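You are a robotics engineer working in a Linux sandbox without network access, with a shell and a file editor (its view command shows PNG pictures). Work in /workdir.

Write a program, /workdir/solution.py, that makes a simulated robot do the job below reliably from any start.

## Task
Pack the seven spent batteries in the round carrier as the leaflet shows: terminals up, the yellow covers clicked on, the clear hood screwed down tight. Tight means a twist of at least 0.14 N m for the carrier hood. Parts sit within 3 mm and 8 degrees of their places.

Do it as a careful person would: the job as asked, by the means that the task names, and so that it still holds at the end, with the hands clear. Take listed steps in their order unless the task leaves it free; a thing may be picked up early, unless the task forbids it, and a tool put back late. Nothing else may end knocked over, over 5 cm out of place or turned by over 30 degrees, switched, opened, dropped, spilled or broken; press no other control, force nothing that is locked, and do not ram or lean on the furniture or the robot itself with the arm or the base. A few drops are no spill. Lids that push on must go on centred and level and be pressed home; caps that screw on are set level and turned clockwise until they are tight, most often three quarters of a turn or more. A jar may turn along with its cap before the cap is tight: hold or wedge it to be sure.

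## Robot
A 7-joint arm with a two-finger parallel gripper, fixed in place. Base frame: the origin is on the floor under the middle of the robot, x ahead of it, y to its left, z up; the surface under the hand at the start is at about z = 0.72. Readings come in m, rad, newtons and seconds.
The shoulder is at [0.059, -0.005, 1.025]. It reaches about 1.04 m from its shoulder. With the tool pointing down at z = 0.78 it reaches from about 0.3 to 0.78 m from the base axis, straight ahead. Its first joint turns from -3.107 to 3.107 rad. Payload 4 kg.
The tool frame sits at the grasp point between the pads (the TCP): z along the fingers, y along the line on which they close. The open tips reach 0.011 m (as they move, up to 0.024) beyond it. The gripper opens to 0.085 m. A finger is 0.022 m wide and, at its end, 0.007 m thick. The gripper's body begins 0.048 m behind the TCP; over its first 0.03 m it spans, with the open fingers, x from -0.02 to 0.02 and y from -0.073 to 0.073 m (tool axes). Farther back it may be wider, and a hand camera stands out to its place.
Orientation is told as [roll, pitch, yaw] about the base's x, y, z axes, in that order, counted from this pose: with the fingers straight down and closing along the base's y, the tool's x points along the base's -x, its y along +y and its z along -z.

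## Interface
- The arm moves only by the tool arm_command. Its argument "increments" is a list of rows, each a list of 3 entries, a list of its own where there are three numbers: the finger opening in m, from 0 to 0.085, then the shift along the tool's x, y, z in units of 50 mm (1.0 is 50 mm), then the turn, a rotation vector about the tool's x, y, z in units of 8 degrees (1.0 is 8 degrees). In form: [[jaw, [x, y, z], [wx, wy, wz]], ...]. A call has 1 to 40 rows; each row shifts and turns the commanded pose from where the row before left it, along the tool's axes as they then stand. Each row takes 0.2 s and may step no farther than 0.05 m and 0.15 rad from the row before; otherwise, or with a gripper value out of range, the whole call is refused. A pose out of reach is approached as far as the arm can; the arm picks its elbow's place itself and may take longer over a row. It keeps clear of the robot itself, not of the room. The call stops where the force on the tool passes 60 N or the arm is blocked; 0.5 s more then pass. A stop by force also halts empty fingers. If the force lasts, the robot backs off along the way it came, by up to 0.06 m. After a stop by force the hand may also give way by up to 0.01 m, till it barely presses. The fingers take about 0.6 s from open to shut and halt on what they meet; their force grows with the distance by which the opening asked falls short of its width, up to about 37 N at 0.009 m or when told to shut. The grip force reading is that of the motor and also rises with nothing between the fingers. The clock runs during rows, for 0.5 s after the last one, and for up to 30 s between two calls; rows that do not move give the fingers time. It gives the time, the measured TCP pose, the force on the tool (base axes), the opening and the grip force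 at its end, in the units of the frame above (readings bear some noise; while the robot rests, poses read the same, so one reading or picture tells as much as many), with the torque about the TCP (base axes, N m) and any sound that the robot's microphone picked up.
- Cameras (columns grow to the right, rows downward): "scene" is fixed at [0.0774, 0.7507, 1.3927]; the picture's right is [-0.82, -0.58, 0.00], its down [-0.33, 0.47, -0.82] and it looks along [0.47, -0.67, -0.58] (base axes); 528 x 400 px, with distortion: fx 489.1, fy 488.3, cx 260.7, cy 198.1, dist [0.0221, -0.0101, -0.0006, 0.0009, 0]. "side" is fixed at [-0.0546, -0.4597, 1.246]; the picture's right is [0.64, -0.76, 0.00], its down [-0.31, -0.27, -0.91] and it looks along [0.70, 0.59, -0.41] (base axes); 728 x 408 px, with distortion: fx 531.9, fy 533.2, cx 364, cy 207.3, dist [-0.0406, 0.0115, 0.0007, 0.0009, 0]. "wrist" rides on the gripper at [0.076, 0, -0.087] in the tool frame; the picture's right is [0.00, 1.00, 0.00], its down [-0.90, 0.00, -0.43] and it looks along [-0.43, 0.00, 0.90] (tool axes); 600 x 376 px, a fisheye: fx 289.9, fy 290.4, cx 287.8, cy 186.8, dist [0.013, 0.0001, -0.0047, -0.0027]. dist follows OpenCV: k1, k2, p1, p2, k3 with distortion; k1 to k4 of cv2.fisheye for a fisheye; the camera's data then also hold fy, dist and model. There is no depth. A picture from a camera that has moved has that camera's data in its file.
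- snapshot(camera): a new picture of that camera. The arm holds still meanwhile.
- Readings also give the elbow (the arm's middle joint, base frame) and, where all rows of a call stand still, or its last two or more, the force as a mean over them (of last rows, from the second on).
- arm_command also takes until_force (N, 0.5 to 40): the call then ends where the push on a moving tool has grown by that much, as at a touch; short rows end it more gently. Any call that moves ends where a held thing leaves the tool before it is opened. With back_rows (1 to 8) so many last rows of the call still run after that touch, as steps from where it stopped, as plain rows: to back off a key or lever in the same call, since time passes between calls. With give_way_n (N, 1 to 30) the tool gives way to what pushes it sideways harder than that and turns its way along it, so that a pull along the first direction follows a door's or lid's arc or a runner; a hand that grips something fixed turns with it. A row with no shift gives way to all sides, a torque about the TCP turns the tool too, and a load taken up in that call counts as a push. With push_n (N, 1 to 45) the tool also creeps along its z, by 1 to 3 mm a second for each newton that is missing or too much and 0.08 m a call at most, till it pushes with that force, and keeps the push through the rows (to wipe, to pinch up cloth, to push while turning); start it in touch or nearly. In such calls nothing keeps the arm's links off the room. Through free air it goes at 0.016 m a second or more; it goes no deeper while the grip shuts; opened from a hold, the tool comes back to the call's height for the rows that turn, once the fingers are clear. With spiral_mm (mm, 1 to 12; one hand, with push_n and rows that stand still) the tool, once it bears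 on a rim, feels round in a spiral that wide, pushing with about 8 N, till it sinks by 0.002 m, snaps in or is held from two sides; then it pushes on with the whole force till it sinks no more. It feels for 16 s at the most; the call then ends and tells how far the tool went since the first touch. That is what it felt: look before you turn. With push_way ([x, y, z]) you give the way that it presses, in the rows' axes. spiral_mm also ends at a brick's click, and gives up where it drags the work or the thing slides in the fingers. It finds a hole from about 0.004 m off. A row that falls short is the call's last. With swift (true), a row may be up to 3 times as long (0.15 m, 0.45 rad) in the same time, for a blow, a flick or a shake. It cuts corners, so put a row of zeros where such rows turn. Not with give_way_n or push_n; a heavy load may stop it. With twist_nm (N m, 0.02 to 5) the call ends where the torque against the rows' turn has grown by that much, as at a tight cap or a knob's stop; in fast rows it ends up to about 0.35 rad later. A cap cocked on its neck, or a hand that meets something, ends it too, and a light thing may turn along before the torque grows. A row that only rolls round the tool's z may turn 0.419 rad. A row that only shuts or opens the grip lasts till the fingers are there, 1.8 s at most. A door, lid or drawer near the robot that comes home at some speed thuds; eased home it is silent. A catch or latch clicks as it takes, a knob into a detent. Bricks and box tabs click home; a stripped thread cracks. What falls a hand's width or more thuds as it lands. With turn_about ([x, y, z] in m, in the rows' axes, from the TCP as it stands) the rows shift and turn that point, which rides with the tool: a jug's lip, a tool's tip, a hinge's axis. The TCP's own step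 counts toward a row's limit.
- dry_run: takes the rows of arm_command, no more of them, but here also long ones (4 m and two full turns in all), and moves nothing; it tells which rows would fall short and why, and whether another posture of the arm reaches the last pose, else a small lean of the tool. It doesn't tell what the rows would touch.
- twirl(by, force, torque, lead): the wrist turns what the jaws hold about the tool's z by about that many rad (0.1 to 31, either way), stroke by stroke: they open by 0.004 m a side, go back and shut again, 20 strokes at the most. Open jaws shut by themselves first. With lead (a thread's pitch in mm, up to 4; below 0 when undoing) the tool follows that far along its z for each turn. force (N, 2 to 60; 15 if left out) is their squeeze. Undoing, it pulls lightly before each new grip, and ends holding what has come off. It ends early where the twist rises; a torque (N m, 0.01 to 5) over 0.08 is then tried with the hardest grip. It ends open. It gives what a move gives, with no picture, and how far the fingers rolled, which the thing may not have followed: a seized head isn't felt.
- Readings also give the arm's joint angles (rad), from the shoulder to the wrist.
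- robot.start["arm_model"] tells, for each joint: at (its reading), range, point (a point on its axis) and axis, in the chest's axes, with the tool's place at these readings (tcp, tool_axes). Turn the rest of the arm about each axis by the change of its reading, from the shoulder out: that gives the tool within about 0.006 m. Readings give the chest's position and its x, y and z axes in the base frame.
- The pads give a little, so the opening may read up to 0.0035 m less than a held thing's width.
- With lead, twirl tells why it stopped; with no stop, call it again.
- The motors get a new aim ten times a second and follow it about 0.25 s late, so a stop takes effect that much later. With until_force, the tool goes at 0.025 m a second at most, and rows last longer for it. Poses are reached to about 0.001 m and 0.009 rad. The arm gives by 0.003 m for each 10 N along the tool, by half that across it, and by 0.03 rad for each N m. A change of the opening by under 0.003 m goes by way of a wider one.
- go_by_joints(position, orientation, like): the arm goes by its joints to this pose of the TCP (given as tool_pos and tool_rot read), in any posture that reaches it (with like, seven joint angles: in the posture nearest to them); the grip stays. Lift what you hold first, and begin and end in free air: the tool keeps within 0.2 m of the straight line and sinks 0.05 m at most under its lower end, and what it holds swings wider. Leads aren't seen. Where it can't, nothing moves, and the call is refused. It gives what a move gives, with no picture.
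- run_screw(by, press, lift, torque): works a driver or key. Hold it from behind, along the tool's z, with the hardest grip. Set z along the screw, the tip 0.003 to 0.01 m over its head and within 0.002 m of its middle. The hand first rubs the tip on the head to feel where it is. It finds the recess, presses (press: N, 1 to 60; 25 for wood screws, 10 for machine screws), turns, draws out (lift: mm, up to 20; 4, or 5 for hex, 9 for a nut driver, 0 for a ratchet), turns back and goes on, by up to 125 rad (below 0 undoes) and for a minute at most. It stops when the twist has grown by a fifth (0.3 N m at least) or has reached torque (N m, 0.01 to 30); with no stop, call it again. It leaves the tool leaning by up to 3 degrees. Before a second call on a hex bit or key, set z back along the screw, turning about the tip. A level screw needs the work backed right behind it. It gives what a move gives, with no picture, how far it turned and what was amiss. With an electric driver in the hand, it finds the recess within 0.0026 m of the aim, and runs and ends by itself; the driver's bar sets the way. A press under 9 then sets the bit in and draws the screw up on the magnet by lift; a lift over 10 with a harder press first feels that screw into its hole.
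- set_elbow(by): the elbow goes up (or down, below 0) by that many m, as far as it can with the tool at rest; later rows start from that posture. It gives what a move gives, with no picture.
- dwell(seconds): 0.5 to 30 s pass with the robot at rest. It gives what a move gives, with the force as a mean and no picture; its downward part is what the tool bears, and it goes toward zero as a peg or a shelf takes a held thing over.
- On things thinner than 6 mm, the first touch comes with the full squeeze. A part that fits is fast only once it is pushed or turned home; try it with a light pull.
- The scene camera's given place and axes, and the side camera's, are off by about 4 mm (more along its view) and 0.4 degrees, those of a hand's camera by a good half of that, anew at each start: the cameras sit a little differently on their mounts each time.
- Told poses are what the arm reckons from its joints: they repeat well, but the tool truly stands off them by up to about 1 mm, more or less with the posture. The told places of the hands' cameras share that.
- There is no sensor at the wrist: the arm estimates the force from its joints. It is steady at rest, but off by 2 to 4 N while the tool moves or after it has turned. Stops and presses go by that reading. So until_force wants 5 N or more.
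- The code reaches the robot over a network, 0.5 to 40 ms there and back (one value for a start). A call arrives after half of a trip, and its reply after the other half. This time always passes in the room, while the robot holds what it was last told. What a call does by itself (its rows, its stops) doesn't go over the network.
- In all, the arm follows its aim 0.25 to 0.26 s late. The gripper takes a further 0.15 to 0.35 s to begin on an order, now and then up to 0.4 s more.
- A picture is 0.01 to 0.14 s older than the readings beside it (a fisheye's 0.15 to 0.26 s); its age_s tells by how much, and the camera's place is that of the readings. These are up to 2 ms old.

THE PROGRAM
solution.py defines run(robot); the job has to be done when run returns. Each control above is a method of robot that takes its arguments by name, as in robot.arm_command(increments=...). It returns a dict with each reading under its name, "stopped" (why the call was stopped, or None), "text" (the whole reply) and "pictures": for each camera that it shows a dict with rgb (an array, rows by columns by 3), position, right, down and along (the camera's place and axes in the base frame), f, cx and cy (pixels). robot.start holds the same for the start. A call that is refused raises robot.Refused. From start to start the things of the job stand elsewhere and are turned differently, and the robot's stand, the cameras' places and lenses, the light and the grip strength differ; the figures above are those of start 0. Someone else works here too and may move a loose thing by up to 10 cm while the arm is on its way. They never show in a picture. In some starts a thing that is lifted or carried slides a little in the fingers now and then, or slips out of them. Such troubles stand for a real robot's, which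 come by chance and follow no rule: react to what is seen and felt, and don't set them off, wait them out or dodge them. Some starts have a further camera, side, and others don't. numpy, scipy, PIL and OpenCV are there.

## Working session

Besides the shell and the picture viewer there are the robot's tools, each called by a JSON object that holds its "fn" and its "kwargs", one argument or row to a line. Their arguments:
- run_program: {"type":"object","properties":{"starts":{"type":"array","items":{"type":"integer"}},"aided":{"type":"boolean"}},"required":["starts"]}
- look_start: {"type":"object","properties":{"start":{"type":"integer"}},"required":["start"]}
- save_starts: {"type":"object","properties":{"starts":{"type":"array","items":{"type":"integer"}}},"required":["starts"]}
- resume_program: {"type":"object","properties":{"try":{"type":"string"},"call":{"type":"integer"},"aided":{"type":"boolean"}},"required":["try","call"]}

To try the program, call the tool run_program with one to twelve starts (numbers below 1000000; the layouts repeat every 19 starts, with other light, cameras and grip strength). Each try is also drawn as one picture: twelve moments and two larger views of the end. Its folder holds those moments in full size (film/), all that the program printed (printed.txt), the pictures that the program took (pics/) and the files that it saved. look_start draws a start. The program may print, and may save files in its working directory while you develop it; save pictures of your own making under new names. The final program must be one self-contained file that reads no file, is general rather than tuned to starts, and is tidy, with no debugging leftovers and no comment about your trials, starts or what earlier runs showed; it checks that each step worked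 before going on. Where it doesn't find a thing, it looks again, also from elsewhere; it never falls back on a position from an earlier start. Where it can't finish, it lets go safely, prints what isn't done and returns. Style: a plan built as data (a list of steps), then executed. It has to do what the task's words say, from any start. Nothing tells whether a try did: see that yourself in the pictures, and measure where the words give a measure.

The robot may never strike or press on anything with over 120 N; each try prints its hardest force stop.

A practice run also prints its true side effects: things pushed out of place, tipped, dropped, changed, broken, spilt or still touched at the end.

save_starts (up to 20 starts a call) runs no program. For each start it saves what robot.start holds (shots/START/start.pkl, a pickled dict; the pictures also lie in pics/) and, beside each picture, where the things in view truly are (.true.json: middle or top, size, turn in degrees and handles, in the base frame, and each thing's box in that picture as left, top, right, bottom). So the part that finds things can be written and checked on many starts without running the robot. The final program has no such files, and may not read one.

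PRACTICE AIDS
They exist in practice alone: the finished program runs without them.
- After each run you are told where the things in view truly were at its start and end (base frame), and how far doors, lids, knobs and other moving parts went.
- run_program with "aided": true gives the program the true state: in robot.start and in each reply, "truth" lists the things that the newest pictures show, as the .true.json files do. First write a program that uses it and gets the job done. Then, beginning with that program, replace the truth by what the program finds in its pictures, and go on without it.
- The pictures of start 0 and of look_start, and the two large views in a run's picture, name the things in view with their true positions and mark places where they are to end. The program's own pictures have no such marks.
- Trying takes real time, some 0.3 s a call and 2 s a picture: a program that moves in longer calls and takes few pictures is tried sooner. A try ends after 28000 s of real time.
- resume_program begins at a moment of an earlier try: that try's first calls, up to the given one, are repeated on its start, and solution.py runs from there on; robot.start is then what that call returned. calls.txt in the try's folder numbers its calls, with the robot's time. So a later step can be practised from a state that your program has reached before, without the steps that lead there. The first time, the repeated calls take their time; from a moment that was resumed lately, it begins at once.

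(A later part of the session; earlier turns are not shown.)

{"fn": "run_program", "kwargs": {
  "starts": [116,117,118,119,120,121,122,123]
}}

```text
start 116: the program ran to its end; ended at 628 s after 323 calls; force stops 0; side effects: none; picture: runs/022_start116/film.png
truly, at the start (base frame, m): large battery middle [0.691, -0.119, 0.76], turned -26.0 degrees; block battery middle [0.782, -0.262, 0.733], turned -7.0 degrees; medium battery middle [0.768, -0.316, 0.745], turned -62.0 degrees; block battery middle [0.561, 0.015, 0.744], turned -37.0 degrees; large battery middle [0.763, -0.054, 0.76], turned 7.0 degrees; block battery middle [0.564, -0.259, 0.744], turned 103.0 degrees; medium battery middle [0.565, 0.189, 0.745], turned 123.0 degrees; terminal cover middle [0.658, -0.323, 0.728], turned -24.0 degrees; terminal cover middle [0.564, -0.161, 0.733], turned -62.0 degrees; terminal cover middle [0.614, -0.249, 0.728], turned -144.0 degrees; carrier hood middle [0.685, 0.288, 0.779], turned -90.0 degrees; battery carrier middle [0.685, 0.08, 0.779], turned -90.0 degrees; battery board middle [0.685, 0.08, 0.724], turned -90.0 degrees; leaflet middle [0.908, 0.071, 0.853], turned -90.0 degrees
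truly, at the end (base frame, m): large battery middle [0.743, 0.08, 0.77], turned -87.0 degrees; block battery middle [0.674, 0.024, 0.763], turned -103.0 degrees; medium battery middle [0.722, 0.035, 0.764], turned -24.0 degrees; block battery middle [0.635, 0.105, 0.763], turned -26.0 degrees; large battery middle [0.634, 0.055, 0.77], turned 34.0 degrees; block battery middle [0.722, 0.124, 0.763], turned 51.0 degrees; medium battery middle [0.674, 0.135, 0.764], turned 166.0 degrees; terminal cover middle [0.722, 0.124, 0.784], turned 51.0 degrees; terminal cover middle [0.674, 0.024, 0.784], turned 77.0 degrees; terminal cover middle [0.635, 0.105, 0.784], turned -26.0 degrees; carrier hood middle [0.686, 0.08, 0.789], turned -113.0 degrees; battery carrier middle [0.686, 0.08, 0.779], turned -90.0 degrees; battery board middle [0.685, 0.079, 0.724], turned -90.0 degrees; leaflet middle [0.908, 0.071, 0.853], turned -90.0 degrees; green-marked carton top front flap middle [1.033, 0.21, 0.956], turned to -1.0 degrees (shut 90.0, open 0.0); green-marked carton middle [1.033, 0.21, 0.821], turned -94.0 degrees
truly, parts that move: red carton top front flap turns from 90 (shut) to 0 (open) degrees: -52.8 at the start, -52.8 to -52.8 on the way, -52.8 at the end; green-marked carton top front flap turns from 90 (shut) to 0 (open) degrees: -1 at the start, -1 to -1 on the way, -1 at the end; plain carton top front flap turns from 90 (shut) to 0 (open) degrees: 2 at the start, 2 to 2 on the way, 2 at the end; small carton top front flap turns from 90 (shut) to 0 (open) degrees: 48.2 at the start, 48.2 to 48.2 on the way, 48.2 at the end; small carton tape length turns from 0 (shut) to 165 (open) degrees: -90 at the start, -90 to -90 on the way, -90 at the end; plain carton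 tape length turns from 0 (shut) to 165 (open) degrees: -90 at the start, -90 to -90 on the way, -90 at the end; green-marked carton tape length turns from 0 (shut) to 165 (open) degrees: -90 at the start, -90 to -90 on the way, -90 at the end; small carton top left flap turns from 90 (shut) to 0 (open) degrees: -12 at the start, -12 to -12 on the way, -12 at the end
Could not put a large battery into socket 1 this time: the large slipped out of the fingers.
The carrier is packed and its hood is tight.

start 117: the program ran to its end; ended at 625 s after 338 calls; force stops 0; side effects: none; picture: runs/022_start117/film.png
truly, at the start (base frame, m): large battery middle [0.669, -0.014, 0.76], turned 168.0 degrees; block battery middle [0.562, -0.172, 0.744], turned 96.0 degrees; medium battery middle [0.454, -0.024, 0.745], turned 68.0 degrees; block battery middle [0.747, -0.074, 0.744], turned 158.0 degrees; large battery middle [0.457, 0.224, 0.751], turned 4.0 degrees; block battery middle [0.475, -0.141, 0.744], turned -6.0 degrees; medium battery middle [0.817, -0.123, 0.745], turned 111.0 degrees; terminal cover middle [0.649, 0.044, 0.737], turned -30.0 degrees; terminal cover middle [0.633, -0.18, 0.728], turned 16.0 degrees; terminal cover middle [0.546, -0.074, 0.737], turned -76.0 degrees; carrier hood middle [0.579, 0.409, 0.779], turned 8.0 degrees; battery carrier middle [0.585, 0.18, 0.779], turned -90.0 degrees; battery board middle [0.585, 0.18, 0.724], turned -90.0 degrees; leaflet middle [0.8, 0.18, 0.853], turned -90.0 degrees
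truly, at the end (base frame, m): large battery middle [0.644, 0.18, 0.77], turned -119.0 degrees; block battery middle [0.623, 0.225, 0.763], turned 51.0 degrees; medium battery middle [0.575, 0.236, 0.764], turned 36.0 degrees; block battery middle [0.575, 0.125, 0.763], turned -103.0 degrees; large battery middle [0.536, 0.156, 0.77], turned 60.0 degrees; block battery middle [0.536, 0.206, 0.763], turned 154.0 degrees; medium battery middle [0.623, 0.136, 0.764], turned 111.0 degrees; terminal cover middle [0.536, 0.206, 0.784], turned -26.0 degrees; terminal cover middle [0.623, 0.225, 0.784], turned 51.0 degrees; terminal cover middle [0.575, 0.125, 0.784], turned -103.0 degrees; carrier hood middle [0.587, 0.181, 0.789], turned 7.0 degrees; battery carrier middle [0.587, 0.181, 0.779], turned -90.0 degrees; battery board middle [0.585, 0.18, 0.724], turned -90.0 degrees; leaflet middle [0.8, 0.18, 0.853], turned -90.0 degrees; foil-lined carton top front flap middle [0.934, 0.145, 0.905], turned to -35.1 degrees (shut 90.0, open 0.0); green-marked carton top front flap middle [0.933, 0.31, 0.956], turned to -1.0 degrees (shut 90.0, open 0.0)
truly, parts that move: red carton top front flap turns from 90 (shut) to 0 (open) degrees: -52.8 at the start, -52.8 to -52.8 on the way, -52.8 at the end; green-marked carton top front flap turns from 90 (shut) to 0 (open) degrees: -1 at the start, -1 to -1 on the way, -1 at the end; foil-lined carton top front flap turns from 90 (shut) to 0 (open) degrees: -35.1 at the start, -35.1 to -35.1 on the way, -35.1 at the end; plain carton top front flap turns from 90 (shut) to 0 (open) degrees: 2 at the start, 2 to 2 on the way, 2 at the end; small carton top front flap turns from 90 (shut) to 0 (open) degrees: 48.2 at the start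, 48.2 to 48.2 on the way, 48.2 at the end; small carton tape length turns from 0 (shut) to 165 (open) degrees: -90 at the start, -90 to -90 on the way, -90 at the end; plain carton tape length turns from 0 (shut) to 165 (open) degrees: -90 at the start, -90 to -90 on the way, -90 at the end; small carton top left flap turns from 90 (shut) to 0 (open) degrees: -12 at the start, -12 to -12 on the way, -12 at the end
Could not put a medium battery into socket 7 this time: the medium is no longer where it was seen.
Could not put a block battery into socket 6 this time: the block is no longer where it was seen.
The carrier is packed and its hood is tight.

start 118: the program ran to its end; ended at 697 s after 364 calls; force stops 0; side effects: none; picture: runs/022_start118/film.png
truly, at the start (base frame, m): large battery middle [0.765, -0.09, 0.76], turned -100.0 degrees; block battery middle [0.671, -0.316, 0.744], turned -123.0 degrees; medium battery middle [0.566, -0.213, 0.745], turned -98.0 degrees; block battery middle [0.814, -0.279, 0.744], turned -127.0 degrees; large battery middle [0.56, 0.008, 0.751], turned -91.0 degrees; block battery middle [0.735, -0.307, 0.744], turned -161.0 degrees; medium battery middle [0.595, -0.159, 0.754], turned -133.0 degrees; terminal cover middle [0.581, -0.09, 0.737], turned -120.0 degrees; terminal cover middle [0.679, -0.124, 0.737], turned 113.0 degrees; terminal cover middle [0.898, -0.19, 0.728], turned 32.0 degrees; carrier hood middle [0.643, 0.317, 0.779], turned 81.0 degrees
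truly, at the end (base frame, m): large battery middle [0.636, 0.056, 0.77], turned -89.0 degrees; block battery middle [0.723, 0.125, 0.763], turned -129.0 degrees; medium battery middle [0.722, 0.035, 0.764], turned -29.0 degrees; block battery middle [0.674, 0.025, 0.763], turned -103.0 degrees; large battery middle [0.744, 0.08, 0.77], turned -167.0 degrees; block battery middle [0.636, 0.105, 0.763], turned -26.0 degrees; medium battery middle [0.674, 0.135, 0.764], turned -60.0 degrees; terminal cover middle [0.723, 0.125, 0.784], turned -129.0 degrees; terminal cover middle [0.636, 0.105, 0.784], turned 155.0 degrees; terminal cover middle [0.674, 0.025, 0.784], turned 77.0 degrees; carrier hood middle [0.687, 0.08, 0.789], turned 67.0 degrees; battery carrier middle [0.687, 0.08, 0.779], turned -90.0 degrees; battery board middle [0.685, 0.08, 0.724], turned -90.0 degrees; leaflet middle [0.9, 0.08, 0.853], turned -90.0 degrees; foil-lined carton top front flap middle [1.034, 0.045, 0.905], turned to -35.1 degrees (shut 90.0, open 0.0); green-marked carton top front flap middle [1.033, 0.211, 0.956], turned to -1.0 degrees (shut 90.0, open 0.0)
truly, parts that move: red carton top front flap turns from 90 (shut) to 0 (open) degrees: -52.8 at the start, -52.8 to -52.8 on the way, -52.8 at the end; green-marked carton top front flap turns from 90 (shut) to 0 (open) degrees: -1 at the start, -1 to -1 on the way, -1 at the end; plain carton top front flap turns from 90 (shut) to 0 (open) degrees: 2 at the start, 2 to 2 on the way, 2 at the end; foil-lined carton top front flap turns from 90 (shut) to 0 (open) degrees: -35.1 at the start, -35.1 to -35.1 on the way, -35.1 at the end; small carton top front flap turns from 90 (shut) to 0 (open) degrees: 48.2 at the start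, 48.2 to 48.2 on the way, 48.2 at the end; small carton tape length turns from 0 (shut) to 165 (open) degrees: -90 at the start, -90 to -90 on the way, -90 at the end; plain carton tape length turns from 0 (shut) to 165 (open) degrees: -90 at the start, -90 to -90 on the way, -90 at the end; green-marked carton tape length turns from 0 (shut) to 165 (open) degrees: -90 at the start, -90 to -90 on the way, -90 at the end
Could not put a block battery into socket 4 this time: the block is no longer where it was seen.
Could not put a block battery into socket 6 this time: the block is no longer where it was seen.
The carrier is packed and its hood is tight.

start 119: the program ran to its end; ended at 487 s after 266 calls; force stops 0; side effects: none; picture: runs/022_start119/film.png
truly, at the start (base frame, m): large battery middle [0.597, -0.08, 0.76], turned 77.0 degrees; block battery middle [0.455, -0.085, 0.744], turned 85.0 degrees; medium battery middle [0.513, -0.016, 0.754], turned 147.0 degrees; block battery middle [0.505, -0.237, 0.744], turned -95.0 degrees; large battery middle [0.574, 0.009, 0.76], turned -87.0 degrees; block battery middle [0.635, -0.016, 0.753], turned -157.0 degrees; medium battery middle [0.625, -0.267, 0.745], turned -167.0 degrees; terminal cover middle [0.561, -0.228, 0.728], turned 118.0 degrees; terminal cover middle [0.616, -0.208, 0.728], turned 122.0 degrees; terminal cover middle [0.684, -0.153, 0.737], turned 28.0 degrees; carrier hood middle [0.56, 0.407, 0.779], turned 140.0 degrees; battery carrier middle [0.585, 0.13, 0.779], turned -90.0 degrees; battery board middle [0.585, 0.13, 0.724], turned -90.0 degrees; leaflet middle [0.807, 0.112, 0.853], turned -92.0 degrees; plain carton top front flap middle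 [0.95, -0.064, 0.944], turned to 2.0 degrees (shut 90.0, open 0.0)
truly, at the end (base frame, m): large battery middle [0.642, 0.129, 0.77], turned 139.0 degrees; block battery middle [0.573, 0.074, 0.763], turned 77.0 degrees; medium battery middle [0.572, 0.184, 0.764], turned -156.0 degrees; block battery middle [0.622, 0.174, 0.763], turned -129.0 degrees; large battery middle [0.534, 0.104, 0.77], turned -168.0 degrees; block battery middle [0.534, 0.154, 0.763], turned 154.0 degrees; medium battery middle [0.621, 0.085, 0.764], turned -69.0 degrees; terminal cover middle [0.573, 0.074, 0.784], turned 78.0 degrees; terminal cover middle [0.534, 0.154, 0.784], turned 154.0 degrees; terminal cover middle [0.622, 0.174, 0.784], turned 51.0 degrees; carrier hood middle [0.585, 0.129, 0.789], turned 143.0 degrees; battery carrier middle [0.585, 0.129, 0.779], turned -90.0 degrees; battery board middle [0.585, 0.13, 0.724], turned -90.0 degrees; leaflet middle [0.807, 0.112, 0.853], turned -92.0 degrees; green-marked carton top front flap middle [0.933, 0.26, 0.956], turned to -1.0 degrees (shut 90.0, open 0.0); green-marked carton middle [0.933, 0.26, 0.821], turned -94.0 degrees
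truly, parts that move: plain carton top front flap turns from 90 (shut) to 0 (open) degrees: 2 at the start, 2 to 2 on the way, 2 at the end; red carton top front flap turns from 90 (shut) to 0 (open) degrees: -52.8 at the start, -52.8 to -52.8 on the way, -52.8 at the end; green-marked carton top front flap turns from 90 (shut) to 0 (open) degrees: -1 at the start, -1 to -1 on the way, -1 at the end; small carton top front flap turns from 90 (shut) to 0 (open) degrees: 48.2 at the start, 48.2 to 48.2 on the way, 48.2 at the end; small carton tape length turns from 0 (shut) to 165 (open) degrees: -90 at the start, -90 to -90 on the way, -90 at the end; plain carton tape length turns from 0 (shut) to 165 (open) degrees: -90 at the start, -90 to -90 on the way, -90 at the end; green-marked carton tape length turns from 0 (shut) to 165 (open) degrees: -90 at the start, -90 to -90 on the way, -90 at the end; small carton top left flap turns from 90 (shut) to 0 (open) degrees: -12 at the start, -12 to -12 on the way, -12 at the end
The carrier is packed and its hood is tight.

start 120: the program ran to its end; ended at 570 s after 301 calls; force stops 0; side effects: none; picture: runs/022_start120/film.png
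truly, at the start (base frame, m): large battery middle [0.702, -0.268, 0.736], turned 180.0 degrees; block battery middle [0.509, -0.21, 0.744], turned 156.0 degrees; medium battery middle [0.564, -0.247, 0.745], turned 41.0 degrees; block battery middle [0.789, -0.227, 0.744], turned -113.0 degrees; large battery middle [0.669, -0.162, 0.76], turned 60.0 degrees; block battery middle [0.532, -0.042, 0.753], turned -123.0 degrees; medium battery middle [0.589, -0.318, 0.745], turned 138.0 degrees; terminal cover middle [0.667, -0.324, 0.728], turned 141.0 degrees; terminal cover middle [0.622, -0.231, 0.735], turned 26.0 degrees; terminal cover middle [0.649, -0.105, 0.737], turned 101.0 degrees; carrier hood middle [0.61, 0.299, 0.779], turned -169.0 degrees
truly, at the end (base frame, m): large battery middle [0.586, 0.056, 0.77], turned -93.0 degrees; block battery middle [0.586, 0.106, 0.763], turned 154.0 degrees; medium battery middle [0.624, 0.137, 0.764], turned 114.0 degrees; block battery middle [0.624, 0.026, 0.763], turned -103.0 degrees; large battery middle [0.694, 0.08, 0.77], turned 104.0 degrees; block battery middle [0.673, 0.125, 0.763], turned -129.0 degrees; medium battery middle [0.672, 0.036, 0.764], turned -154.0 degrees; terminal cover middle [0.586, 0.106, 0.784], turned 154.0 degrees; terminal cover middle [0.624, 0.026, 0.784], turned 77.0 degrees; terminal cover middle [0.673, 0.125, 0.784], turned 51.0 degrees; carrier hood middle [0.637, 0.081, 0.789], turned 172.0 degrees; battery carrier middle [0.637, 0.081, 0.779], turned -90.0 degrees; battery board middle [0.635, 0.08, 0.724], turned -90.0 degrees; leaflet middle [0.85, 0.08, 0.853], turned -90.0 degrees; foil-lined carton top front flap middle [0.984, 0.045, 0.905], turned to -35.1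 degrees (shut 90.0, open 0.0); green-marked carton top front flap middle [0.983, 0.21, 0.956], turned to -1.0 degrees (shut 90.0, open 0.0)
truly, parts that move: red carton top front flap turns from 90 (shut) to 0 (open) degrees: -52.8 at the start, -52.8 to -52.8 on the way, -52.8 at the end; green-marked carton top front flap turns from 90 (shut) to 0 (open) degrees: -1 at the start, -1 to -1 on the way, -1 at the end; plain carton top front flap turns from 90 (shut) to 0 (open) degrees: 2 at the start, 2 to 2 on the way, 2 at the end; foil-lined carton top front flap turns from 90 (shut) to 0 (open) degrees: -35.1 at the start, -35.1 to -35.1 on the way, -35.1 at the end; small carton top front flap turns from 90 (shut) to 0 (open) degrees: 48.2 at the start, 48.2 to 48.2 on the way, 48.2 at the end; small carton tape length turns from 0 (shut) to 165 (open) degrees: -90 at the start, -90 to -90 on the way, -90 at the end; plain carton tape length turns from 0 (shut) to 165 (open) degrees: -90 at the start, -90 to -90 on the way, -90 at the end; small carton top left flap turns from 90 (shut) to 0 (open) degrees: -12 at the start, -12 to -12 on the way, -12 at the end
The carrier is packed and its hood is tight.

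start 121: the program ran to its end; ended at 1407 s after 408 calls; force stops 0; side effects: bat block1 on the floor; picture: runs/022_start121/film.png
truly, at the start (base frame, m): large battery middle [0.782, -0.223, 0.751], turned 87.0 degrees; block battery middle [0.713, -0.133, 0.753], turned 39.0 degrees; medium battery middle [0.617, -0.257, 0.745], turned 11.0 degrees; block battery middle [0.514, 0.075, 0.744], turned -60.0 degrees; large battery middle [0.633, -0.115, 0.76], turned 34.0 degrees; block battery middle [0.644, -0.198, 0.744], turned -81.0 degrees; medium battery middle [0.545, -0.239, 0.745], turned -78.0 degrees; terminal cover middle [0.563, -0.076, 0.737], turned 116.0 degrees; terminal cover middle [0.686, 0.0, 0.737], turned 128.0 degrees; terminal cover middle [0.699, -0.071, 0.737], turned 34.0 degrees; carrier hood middle [0.597, 0.351, 0.779], turned 62.0 degrees
truly, at the end (base frame, m): large battery middle [0.584, 0.105, 0.77], turned 22.0 degrees; block battery middle [0.671, 0.175, 0.763], turned 51.0 degrees; medium battery middle [0.623, 0.185, 0.764], turned 84.0 degrees; block battery middle [0.74, 0.242, 0.009], turned -17.0 degrees; large battery middle [0.693, 0.129, 0.77], turned 78.0 degrees; block battery middle [0.584, 0.154, 0.763], turned -26.0 degrees; medium battery middle [0.671, 0.085, 0.764], turned -24.0 degrees; terminal cover middle [0.563, -0.076, 0.737], turned 116.0 degrees; terminal cover middle [0.686, 0.0, 0.737], turned 128.0 degrees; terminal cover middle [0.699, -0.071, 0.737], turned 34.0 degrees; carrier hood middle [0.597, 0.351, 0.779], turned 62.0 degrees; battery carrier middle [0.635, 0.13, 0.779], turned -90.0 degrees; battery board middle [0.635, 0.13, 0.724], turned -90.0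 degrees; leaflet middle [0.86, 0.103, 0.853], turned -88.0 degrees; foil-lined carton top front flap middle [0.984, 0.095, 0.905], turned to -35.1 degrees (shut 90.0, open 0.0); green-marked carton top front flap middle [0.983, 0.26, 0.956], turned to -1.0 degrees (shut 90.0, open 0.0)
truly, parts that move: red carton top front flap turns from 90 (shut) to 0 (open) degrees: -52.8 at the start, -52.8 to -52.8 on the way, -52.8 at the end; green-marked carton top front flap turns from 90 (shut) to 0 (open) degrees: -1 at the start, -1 to -1 on the way, -1 at the end; plain carton top front flap turns from 90 (shut) to 0 (open) degrees: 2 at the start, 2 to 2 on the way, 2 at the end; foil-lined carton top front flap turns from 90 (shut) to 0 (open) degrees: -35.1 at the start, -35.1 to -35.1 on the way, -35.1 at the end; small carton top front flap turns from 90 (shut) to 0 (open) degrees: 48.2 at the start, 48.2 to 48.2 on the way, 48.2 at the end; small carton tape length turns from 0 (shut) to 165 (open) degrees: -90 at the start, -90 to -90 on the way, -90 at the end; small carton top left flap turns from 90 (shut) to 0 (open) degrees: -12 at the start, -12 to -12 on the way, -12 at the end; plain carton tape length turns from 0 (shut) to 165 (open) degrees: -90 at the start, -90 to -90 on the way, -90 at the end
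Could not put a block battery into socket 6 this time: the block slipped out of the fingers.
Could not put a block battery into socket 6 this time: the block is no longer where it was seen.
Could not put a block battery into socket 6 this time: the block slipped out of the fingers.
Could not put a block battery into socket 6 this time: the fingers did not close on the block.
Could not put a block battery into socket 6 this time: the hand cannot get at the block.
Could not put a block battery into socket 6 this time: the hand cannot get at the block.
Could not put a block battery into socket 6 this time: the hand cannot get at the block.
Could not put a block battery into socket 6 this time: the hand cannot get at the block.
Not done: put a block battery into socket 6; click a cover onto the battery in socket 2; click a cover onto the battery in socket 4; click a cover onto the battery in socket 6; check the packed carrier; set the hood on; screw the hood tight; take the hand away.

start 122: the program ran to its end; ended at 888 s after 436 calls; force stops 0; side effects: bat drum is still touched; picture: runs/022_start122/film.png
truly, at the start (base frame, m): large battery middle [0.697, 0.235, 0.751], turned 140.0 degrees; block battery middle [0.659, 0.186, 0.744], turned 16.0 degrees; medium battery middle [0.468, 0.043, 0.754], turned -136.0 degrees; block battery middle [0.414, 0.028, 0.744], turned -61.0 degrees; large battery middle [0.571, 0.142, 0.76], turned -145.0 degrees; block battery middle [0.539, 0.179, 0.753], turned -82.0 degrees; medium battery middle [0.581, -0.003, 0.733], turned -134.0 degrees; terminal cover middle [0.179, 0.308, 0.737], turned 47.0 degrees; terminal cover middle [0.484, 0.152, 0.737], turned 94.0 degrees; terminal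 cover middle [0.542, 0.082, 0.737], turned -95.0 degrees; carrier hood middle [0.142, 0.469, 0.779], turned 63.0 degrees; battery carrier middle [0.357, 0.258, 0.779], turned -45.0 degrees; battery board middle [0.357, 0.258, 0.724], turned -45.0 degrees; leaflet middle [0.517, 0.418, 0.853], turned -45.0 degrees; plain carton top front flap middle [0.752, 0.379, 0.944], turned to 2.0 degrees (shut 90.0, open 0.0)
truly, at the end (base frame, m): large battery middle [0.112, 0.241, 0.779], turned -123.0 degrees; block battery middle [0.159, 0.253, 0.772], turned -50.0 degrees; medium battery middle [0.071, 0.32, 0.768], turned -29.0 degrees; block battery middle [0.073, 0.27, 0.771], turned 27.0 degrees; large battery middle [0.157, 0.342, 0.772], turned -150.0 degrees; block battery middle [0.108, 0.352, 0.765], turned -76.0 degrees; medium battery middle [0.18, 0.298, 0.769], turned 12.0 degrees; terminal cover middle [0.159, 0.255, 0.792], turned -50.0 degrees; terminal cover middle [0.108, 0.353, 0.785], turned 104.0 degrees; terminal cover middle [0.073, 0.272, 0.791], turned 27.0 degrees; carrier hood middle [0.123, 0.298, 0.8], turned -97.0 degrees; battery carrier middle [0.123, 0.297, 0.784], turned -37.0 degrees; battery board middle [0.354, 0.254, 0.724], turned -45.0 degrees; red carton top front flap middle [0.313, 0.667, 0.919], turned to -52.8 degrees (shut 90.0, open 0.0); leaflet middle [0.517, 0.418, 0.853], turned -45.0 degrees
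truly, parts that move: plain carton top front flap turns from 90 (shut) to 0 (open) degrees: 2 at the start, 2 to 2 on the way, 2 at the end; red carton top front flap turns from 90 (shut) to 0 (open) degrees: -52.8 at the start, -52.8 to -52.8 on the way, -52.8 at the end; green-marked carton top front flap turns from 90 (shut) to 0 (open) degrees: -1 at the start, -1 to -1 on the way, -1 at the end; small carton top front flap turns from 90 (shut) to 0 (open) degrees: 48.2 at the start, 48.2 to 48.2 on the way, 48.2 at the end; plain carton tape length turns from 0 (shut) to 165 (open) degrees: -90 at the start, -90 to -90 on the way, -90 at the end; small carton top left flap turns from 90 (shut) to 0 (open) degrees: -12 at the start, -12 to -12 on the way, -12 at the end; plain carton top right flap turns from 90 (shut) to 0 (open) degrees: 1.2 at the start, 1.2 to 1.2 on the way, 1.2 at the end; small carton far side panel turns from 0 (shut) to 88 (open) degrees: 0 at the start, 0 to 0 on the way, 0 at the end
Could not put a large battery into socket 5 this time: the large slipped out of the fingers.
Could not put a block battery into socket 6 this time: the block slipped out of the fingers.
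Could not put a block battery into socket 6 this time: the block slipped out of the fingers.
Could not set the hood on this time: there is no clear way for the hand.
Could not put the part down: the hood slipped out of the fingers.
Could not set the hood on this time: the hood slipped out of the fingers.
Could not set the hood on this time: the hood slipped out of the fingers.
Could not set the hood on this time: the hood slipped out of the fingers.
Could not set the hood on this time: the hood slipped out of the fingers.
Could not set the hood on this time: the hood slipped out of the fingers.
Could not set the hood on this time: the hood slipped out of the fingers.
Could not set the hood on this time: the hood slipped out of the fingers.
Not done: set the hood on; screw the hood tight; take the hand away.

start 123: the program ran to its end; ended at 613 s after 334 calls; force stops 0; side effects: none; picture: runs/022_start123/film.png
truly, at the start (base frame, m): large battery middle [0.46, -0.023, 0.751], turned 148.0 degrees; block battery middle [0.614, -0.149, 0.744], turned 136.0 degrees; medium battery middle [0.777, -0.121, 0.745], turned 153.0 degrees; block battery middle [0.698, -0.19, 0.744], turned 173.0 degrees; large battery middle [0.584, -0.061, 0.76], turned 64.0 degrees; block battery middle [0.654, -0.104, 0.753], turned 127.0 degrees; medium battery middle [0.645, -0.042, 0.754], turned 136.0 degrees; terminal cover middle [0.617, 0.052, 0.737], turned -159.0 degrees; terminal cover middle [0.461, 0.04, 0.728], turned -60.0 degrees; terminal cover middle [0.516, -0.228, 0.728], turned -16.0 degrees; carrier hood middle [0.527, 0.427, 0.779], turned 42.0 degrees; battery carrier middle [0.585, 0.18, 0.779], turned -90.0 degrees; battery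 board middle [0.585, 0.18, 0.724], turned -90.0 degrees; leaflet middle [0.808, 0.163, 0.853], turned -88.0 degrees
truly, at the end (base frame, m): large battery middle [0.535, 0.156, 0.77], turned -157.0 degrees; block battery middle [0.574, 0.125, 0.763], turned -103.0 degrees; medium battery middle [0.623, 0.136, 0.764], turned -168.0 degrees; block battery middle [0.536, 0.206, 0.763], turned 154.0 degrees; large battery middle [0.644, 0.18, 0.77], turned 154.0 degrees; block battery middle [0.623, 0.225, 0.763], turned 51.0 degrees; medium battery middle [0.574, 0.237, 0.764], turned -122.0 degrees; terminal cover middle [0.623, 0.225, 0.784], turned -129.0 degrees; terminal cover middle [0.574, 0.125, 0.784], turned -103.0 degrees; terminal cover middle [0.536, 0.206, 0.784], turned -26.0 degrees; carrier hood middle [0.587, 0.18, 0.789], turned 52.0 degrees; battery carrier middle [0.587, 0.18, 0.779], turned -90.0 degrees; battery board middle [0.585, 0.18, 0.724], turned -90.0 degrees; leaflet middle [0.808, 0.163, 0.853], turned -88.0 degrees; green-marked carton top front flap middle [0.933, 0.31, 0.956], turned to -1.0 degrees (shut 90.0, open 0.0); green-marked carton middle [0.933, 0.31, 0.821], turned -94.0 degrees
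truly, parts that move: red carton top front flap turns from 90 (shut) to 0 (open) degrees: -52.8 at the start, -52.8 to -52.8 on the way, -52.8 at the end; green-marked carton top front flap turns from 90 (shut) to 0 (open) degrees: -1 at the start, -1 to -1 on the way, -1 at the end; plain carton top front flap turns from 90 (shut) to 0 (open) degrees: 2 at the start, 2 to 2 on the way, 2 at the end; small carton top front flap turns from 90 (shut) to 0 (open) degrees: 48.2 at the start, 48.2 to 48.2 on the way, 48.2 at the end; small carton tape length turns from 0 (shut) to 165 (open) degrees: -90 at the start, -90 to -90 on the way, -90 at the end; plain carton tape length turns from 0 (shut) to 165 (open) degrees: -90 at the start, -90 to -90 on the way, -90 at the end; green-marked carton tape length turns from 0 (shut) to 165 (open) degrees: -90 at the start, -90 to -90 on the way, -90 at the end; small carton far side panel turns from 0 (shut) to 88 (open) degrees: 0 at the start, 0 to 0 on the way, 0 at the end
Could not click a cover onto the battery in socket 2 this time: the fingers did not close on the cover.
The carrier is packed and its hood is tight.
```

```bash
cd /workdir/dev; grep -n "PACK hood" ../runs/022_start122/log.txt | head -1; awk '/PACK hood/{f=1} f' ../runs/022_start122/log.txt | head -40 | cut -c1-165; echo; awk '/PACK block 5/{f=1} f' ../runs/022_start121/log.txt | grep -v "carrier pic.*True" | head -32 | cut -c1-165
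```

```text
176:[600#314] PACK hood None
[600#314] PACK hood None
[604#316]  sharpen pic64 hood True [0.141 0.469 0.82 ] moved (-0.1 -0.5 0.0) q=0.87 tilt 0 
[611#320]  picked d0 cost 0.0 w=0.0331 tooltilt 0
[620#324]   hold pic65 (0.4 -0.3 0.0) pitch 0.4 q=0.83 
[620#324]   carrier pic65 True moved (0.2 0.7 -0.1) q=0.12 shown=0.93 
[628#328]      arm_  z=0.8585 F=[0.2, 0.2, -2.8] Tz=-0.02 w=0.0331 ff=24.1 stopped in row 6: the force on the tool changed 
[628#328]   lowered short=6.2 lateral (-0.1 -0.5)
[645#329]      arm_ {'push_n': 8, 'spiral_mm': 4} z=0.8574 F=[0.0, -1.0, 9.1] Tz=0.05 w=0.0331 ff=23.8 the tool went since the first touch: [-0.0041, -0.0062, -0.000
[651#331] TROUBLE there is no clear way for the hand
[651#331]  put_down
[654#332]      arm_  z=0.8916 F=[-2.8, 0.6, 0.0] Tz=0.05 w=0.0 ff=19.1 stopped in row 13: the held thing left the tool;
[654#332] TROUBLE the hood slipped out of the fingers
[656#333] PACK hood None
[656#333] SEARCH {'hood': 1} [[0.257, 0.302, 0.895], [0.162, 0.352, 0.874]]
[673#341] find 3 views; missing {}
[673#341]     hood [0.157 0.323 0.835] q=0.61 tilt 11 
[682#343]  sharpen pic69 hood True [0.156 0.323 0.835] moved (-0.6 -0.2 0.1) q=0.57 tilt 11 
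[689#347]      arm_  z=0.8742 F=[-0.8, 0.9, 0.8] Tz=-0.03 w=0.0 ff=17.7 stopped in row 3: the held thing left the tool; 
[689#347] TROUBLE the hood slipped out of the fingers
[692#348] PACK hood None
[692#348] SEARCH {'hood': 1} [[0.156, 0.324, 0.856]]
[706#355] find 3 views; missing {}
[706#355]     hood [0.155 0.32  0.835] q=0.66 tilt 12 
[714#357]  sharpen pic73 hood True [0.154 0.32  0.835] moved (-0.1 -0.1 0.3) q=0.58 tilt 12 
[722#361]      arm_  z=0.8858 F=[1.0, -2.0, -1.3] Tz=-0.06 w=0.0 ff=18.5 stopped in row 3: the held thing left the tool; 
[722#361] TROUBLE the hood slipped out of the fingers
[724#362] PACK hood None
[724#362] SEARCH {'hood': 1} [[0.154, 0.322, 0.867]]
[731#366] REFUSED go_by_joints it found no way there; nothing moved [ 1.04  0.26 -0.29  2.04  0.11  0.84 -0.63] [ 1.73  0.24 -0.    2.14  0.38  0.82  1.21]
[739#369] find 3 views; missing {}
[739#369]     hood [0.154 0.313 0.835] q=0.66 tilt 12 
[747#371]  sharpen pic77 hood True [0.154 0.312 0.835] moved (0.0 -0.6 0.1) q=0.62 tilt 12 
[755#375] TROUBLE the hood slipped out of the fingers
[758#376] PACK hood None
[758#376] SEARCH {'hood': 1} [[0.156, 0.314, 0.866]]
[771#383] find 3 views; missing {}
[771#383]     hood [0.153 0.317 0.835] q=0.66 tilt 12 
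[779#385]  sharpen pic81 hood True [0.153 0.317 0.835] moved (0.5 -0.5 -0.4) q=0.56 tilt 12 
[786#389]      arm_  z=0.8855 F=[0.6, 1.6, -0.2] Tz=-0.12 w=0.0 ff=17.7 stopped in row 3: the held thing left the tool; 
[786#389] TROUBLE the hood slipped out of the fingers

[248#135] PACK block 5
[250#137]  sharpen pic30 block True [0.513 0.074 0.744] moved (-0.2 0.2 0.0) q=0.68 tilt 0 
[258#141]  picked d0 cost 0.3 w=0.0175 tooltilt 0
[260#142]      arm_  z=0.8776 F=[-0.2, 0.0, 2.6] Tz=0.05 w=0.0 ff=25.9 heard: thud, thud, thud stopped in row 8: the held thing left the tool; 
[260#142] TROUBLE the block slipped out of the fingers
[262#143] PACK block 5
[262#143] SEARCH {'block': 1} [[0.582, 0.075, 0.85]]
[277#151] find 3 views; missing {}
[277#151]     block [0.464 0.458 0.728] q=0.51 tilt 90 
[297#155]  sharpen pic34 block False [0.464 0.458 0.728] moved (0.0 0.0 0.0) q=0.08 tilt 90 
[297#155] TROUBLE the block is no longer where it was seen
[300#156] PACK block 5
[300#156] SEARCH {'block': 1} [[0.464, 0.458, 0.728]]
[322#166] find 3 views; missing {'block': 1}
[361#177] find 8 views; missing {'block': 1}
[429#191] find 14 views; missing {}
[429#191]     block [0.667 0.178 0.804] q=0.58 tilt 0 
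[462#193]  sharpen pic49 block True [0.667 0.169 0.779] moved (-0.2 -8.7 -25.5) q=0.57 tilt 0 
[469#197] TROUBLE the block slipped out of the fingers
[472#198] PACK block 5
[472#198] SEARCH {'block': 1} [[0.667, 0.169, 0.808]]
[488#206] find 3 views; missing {'block': 1}
[531#217] find 8 views; missing {}
[531#217]     block [0.688 0.186 0.783] q=0.57 tilt 161 
[562#220]  sharpen pic58 block True [0.673 0.182 0.791] moved (-14.9 -4.0 7.9) q=0.61 tilt 22 
[575#226] TROUBLE the fingers did not close on the block
[578#227] PACK block 5
[578#227] SEARCH {'block': 1} [[0.673, 0.182, 0.791]]
[595#235] find 3 views; missing {'block': 1}
[640#246] find 8 views; missing {'block': 1}
[708#260] find 14 views; missing {'block': 1}
[757#270] find 18 views; missing {}
```

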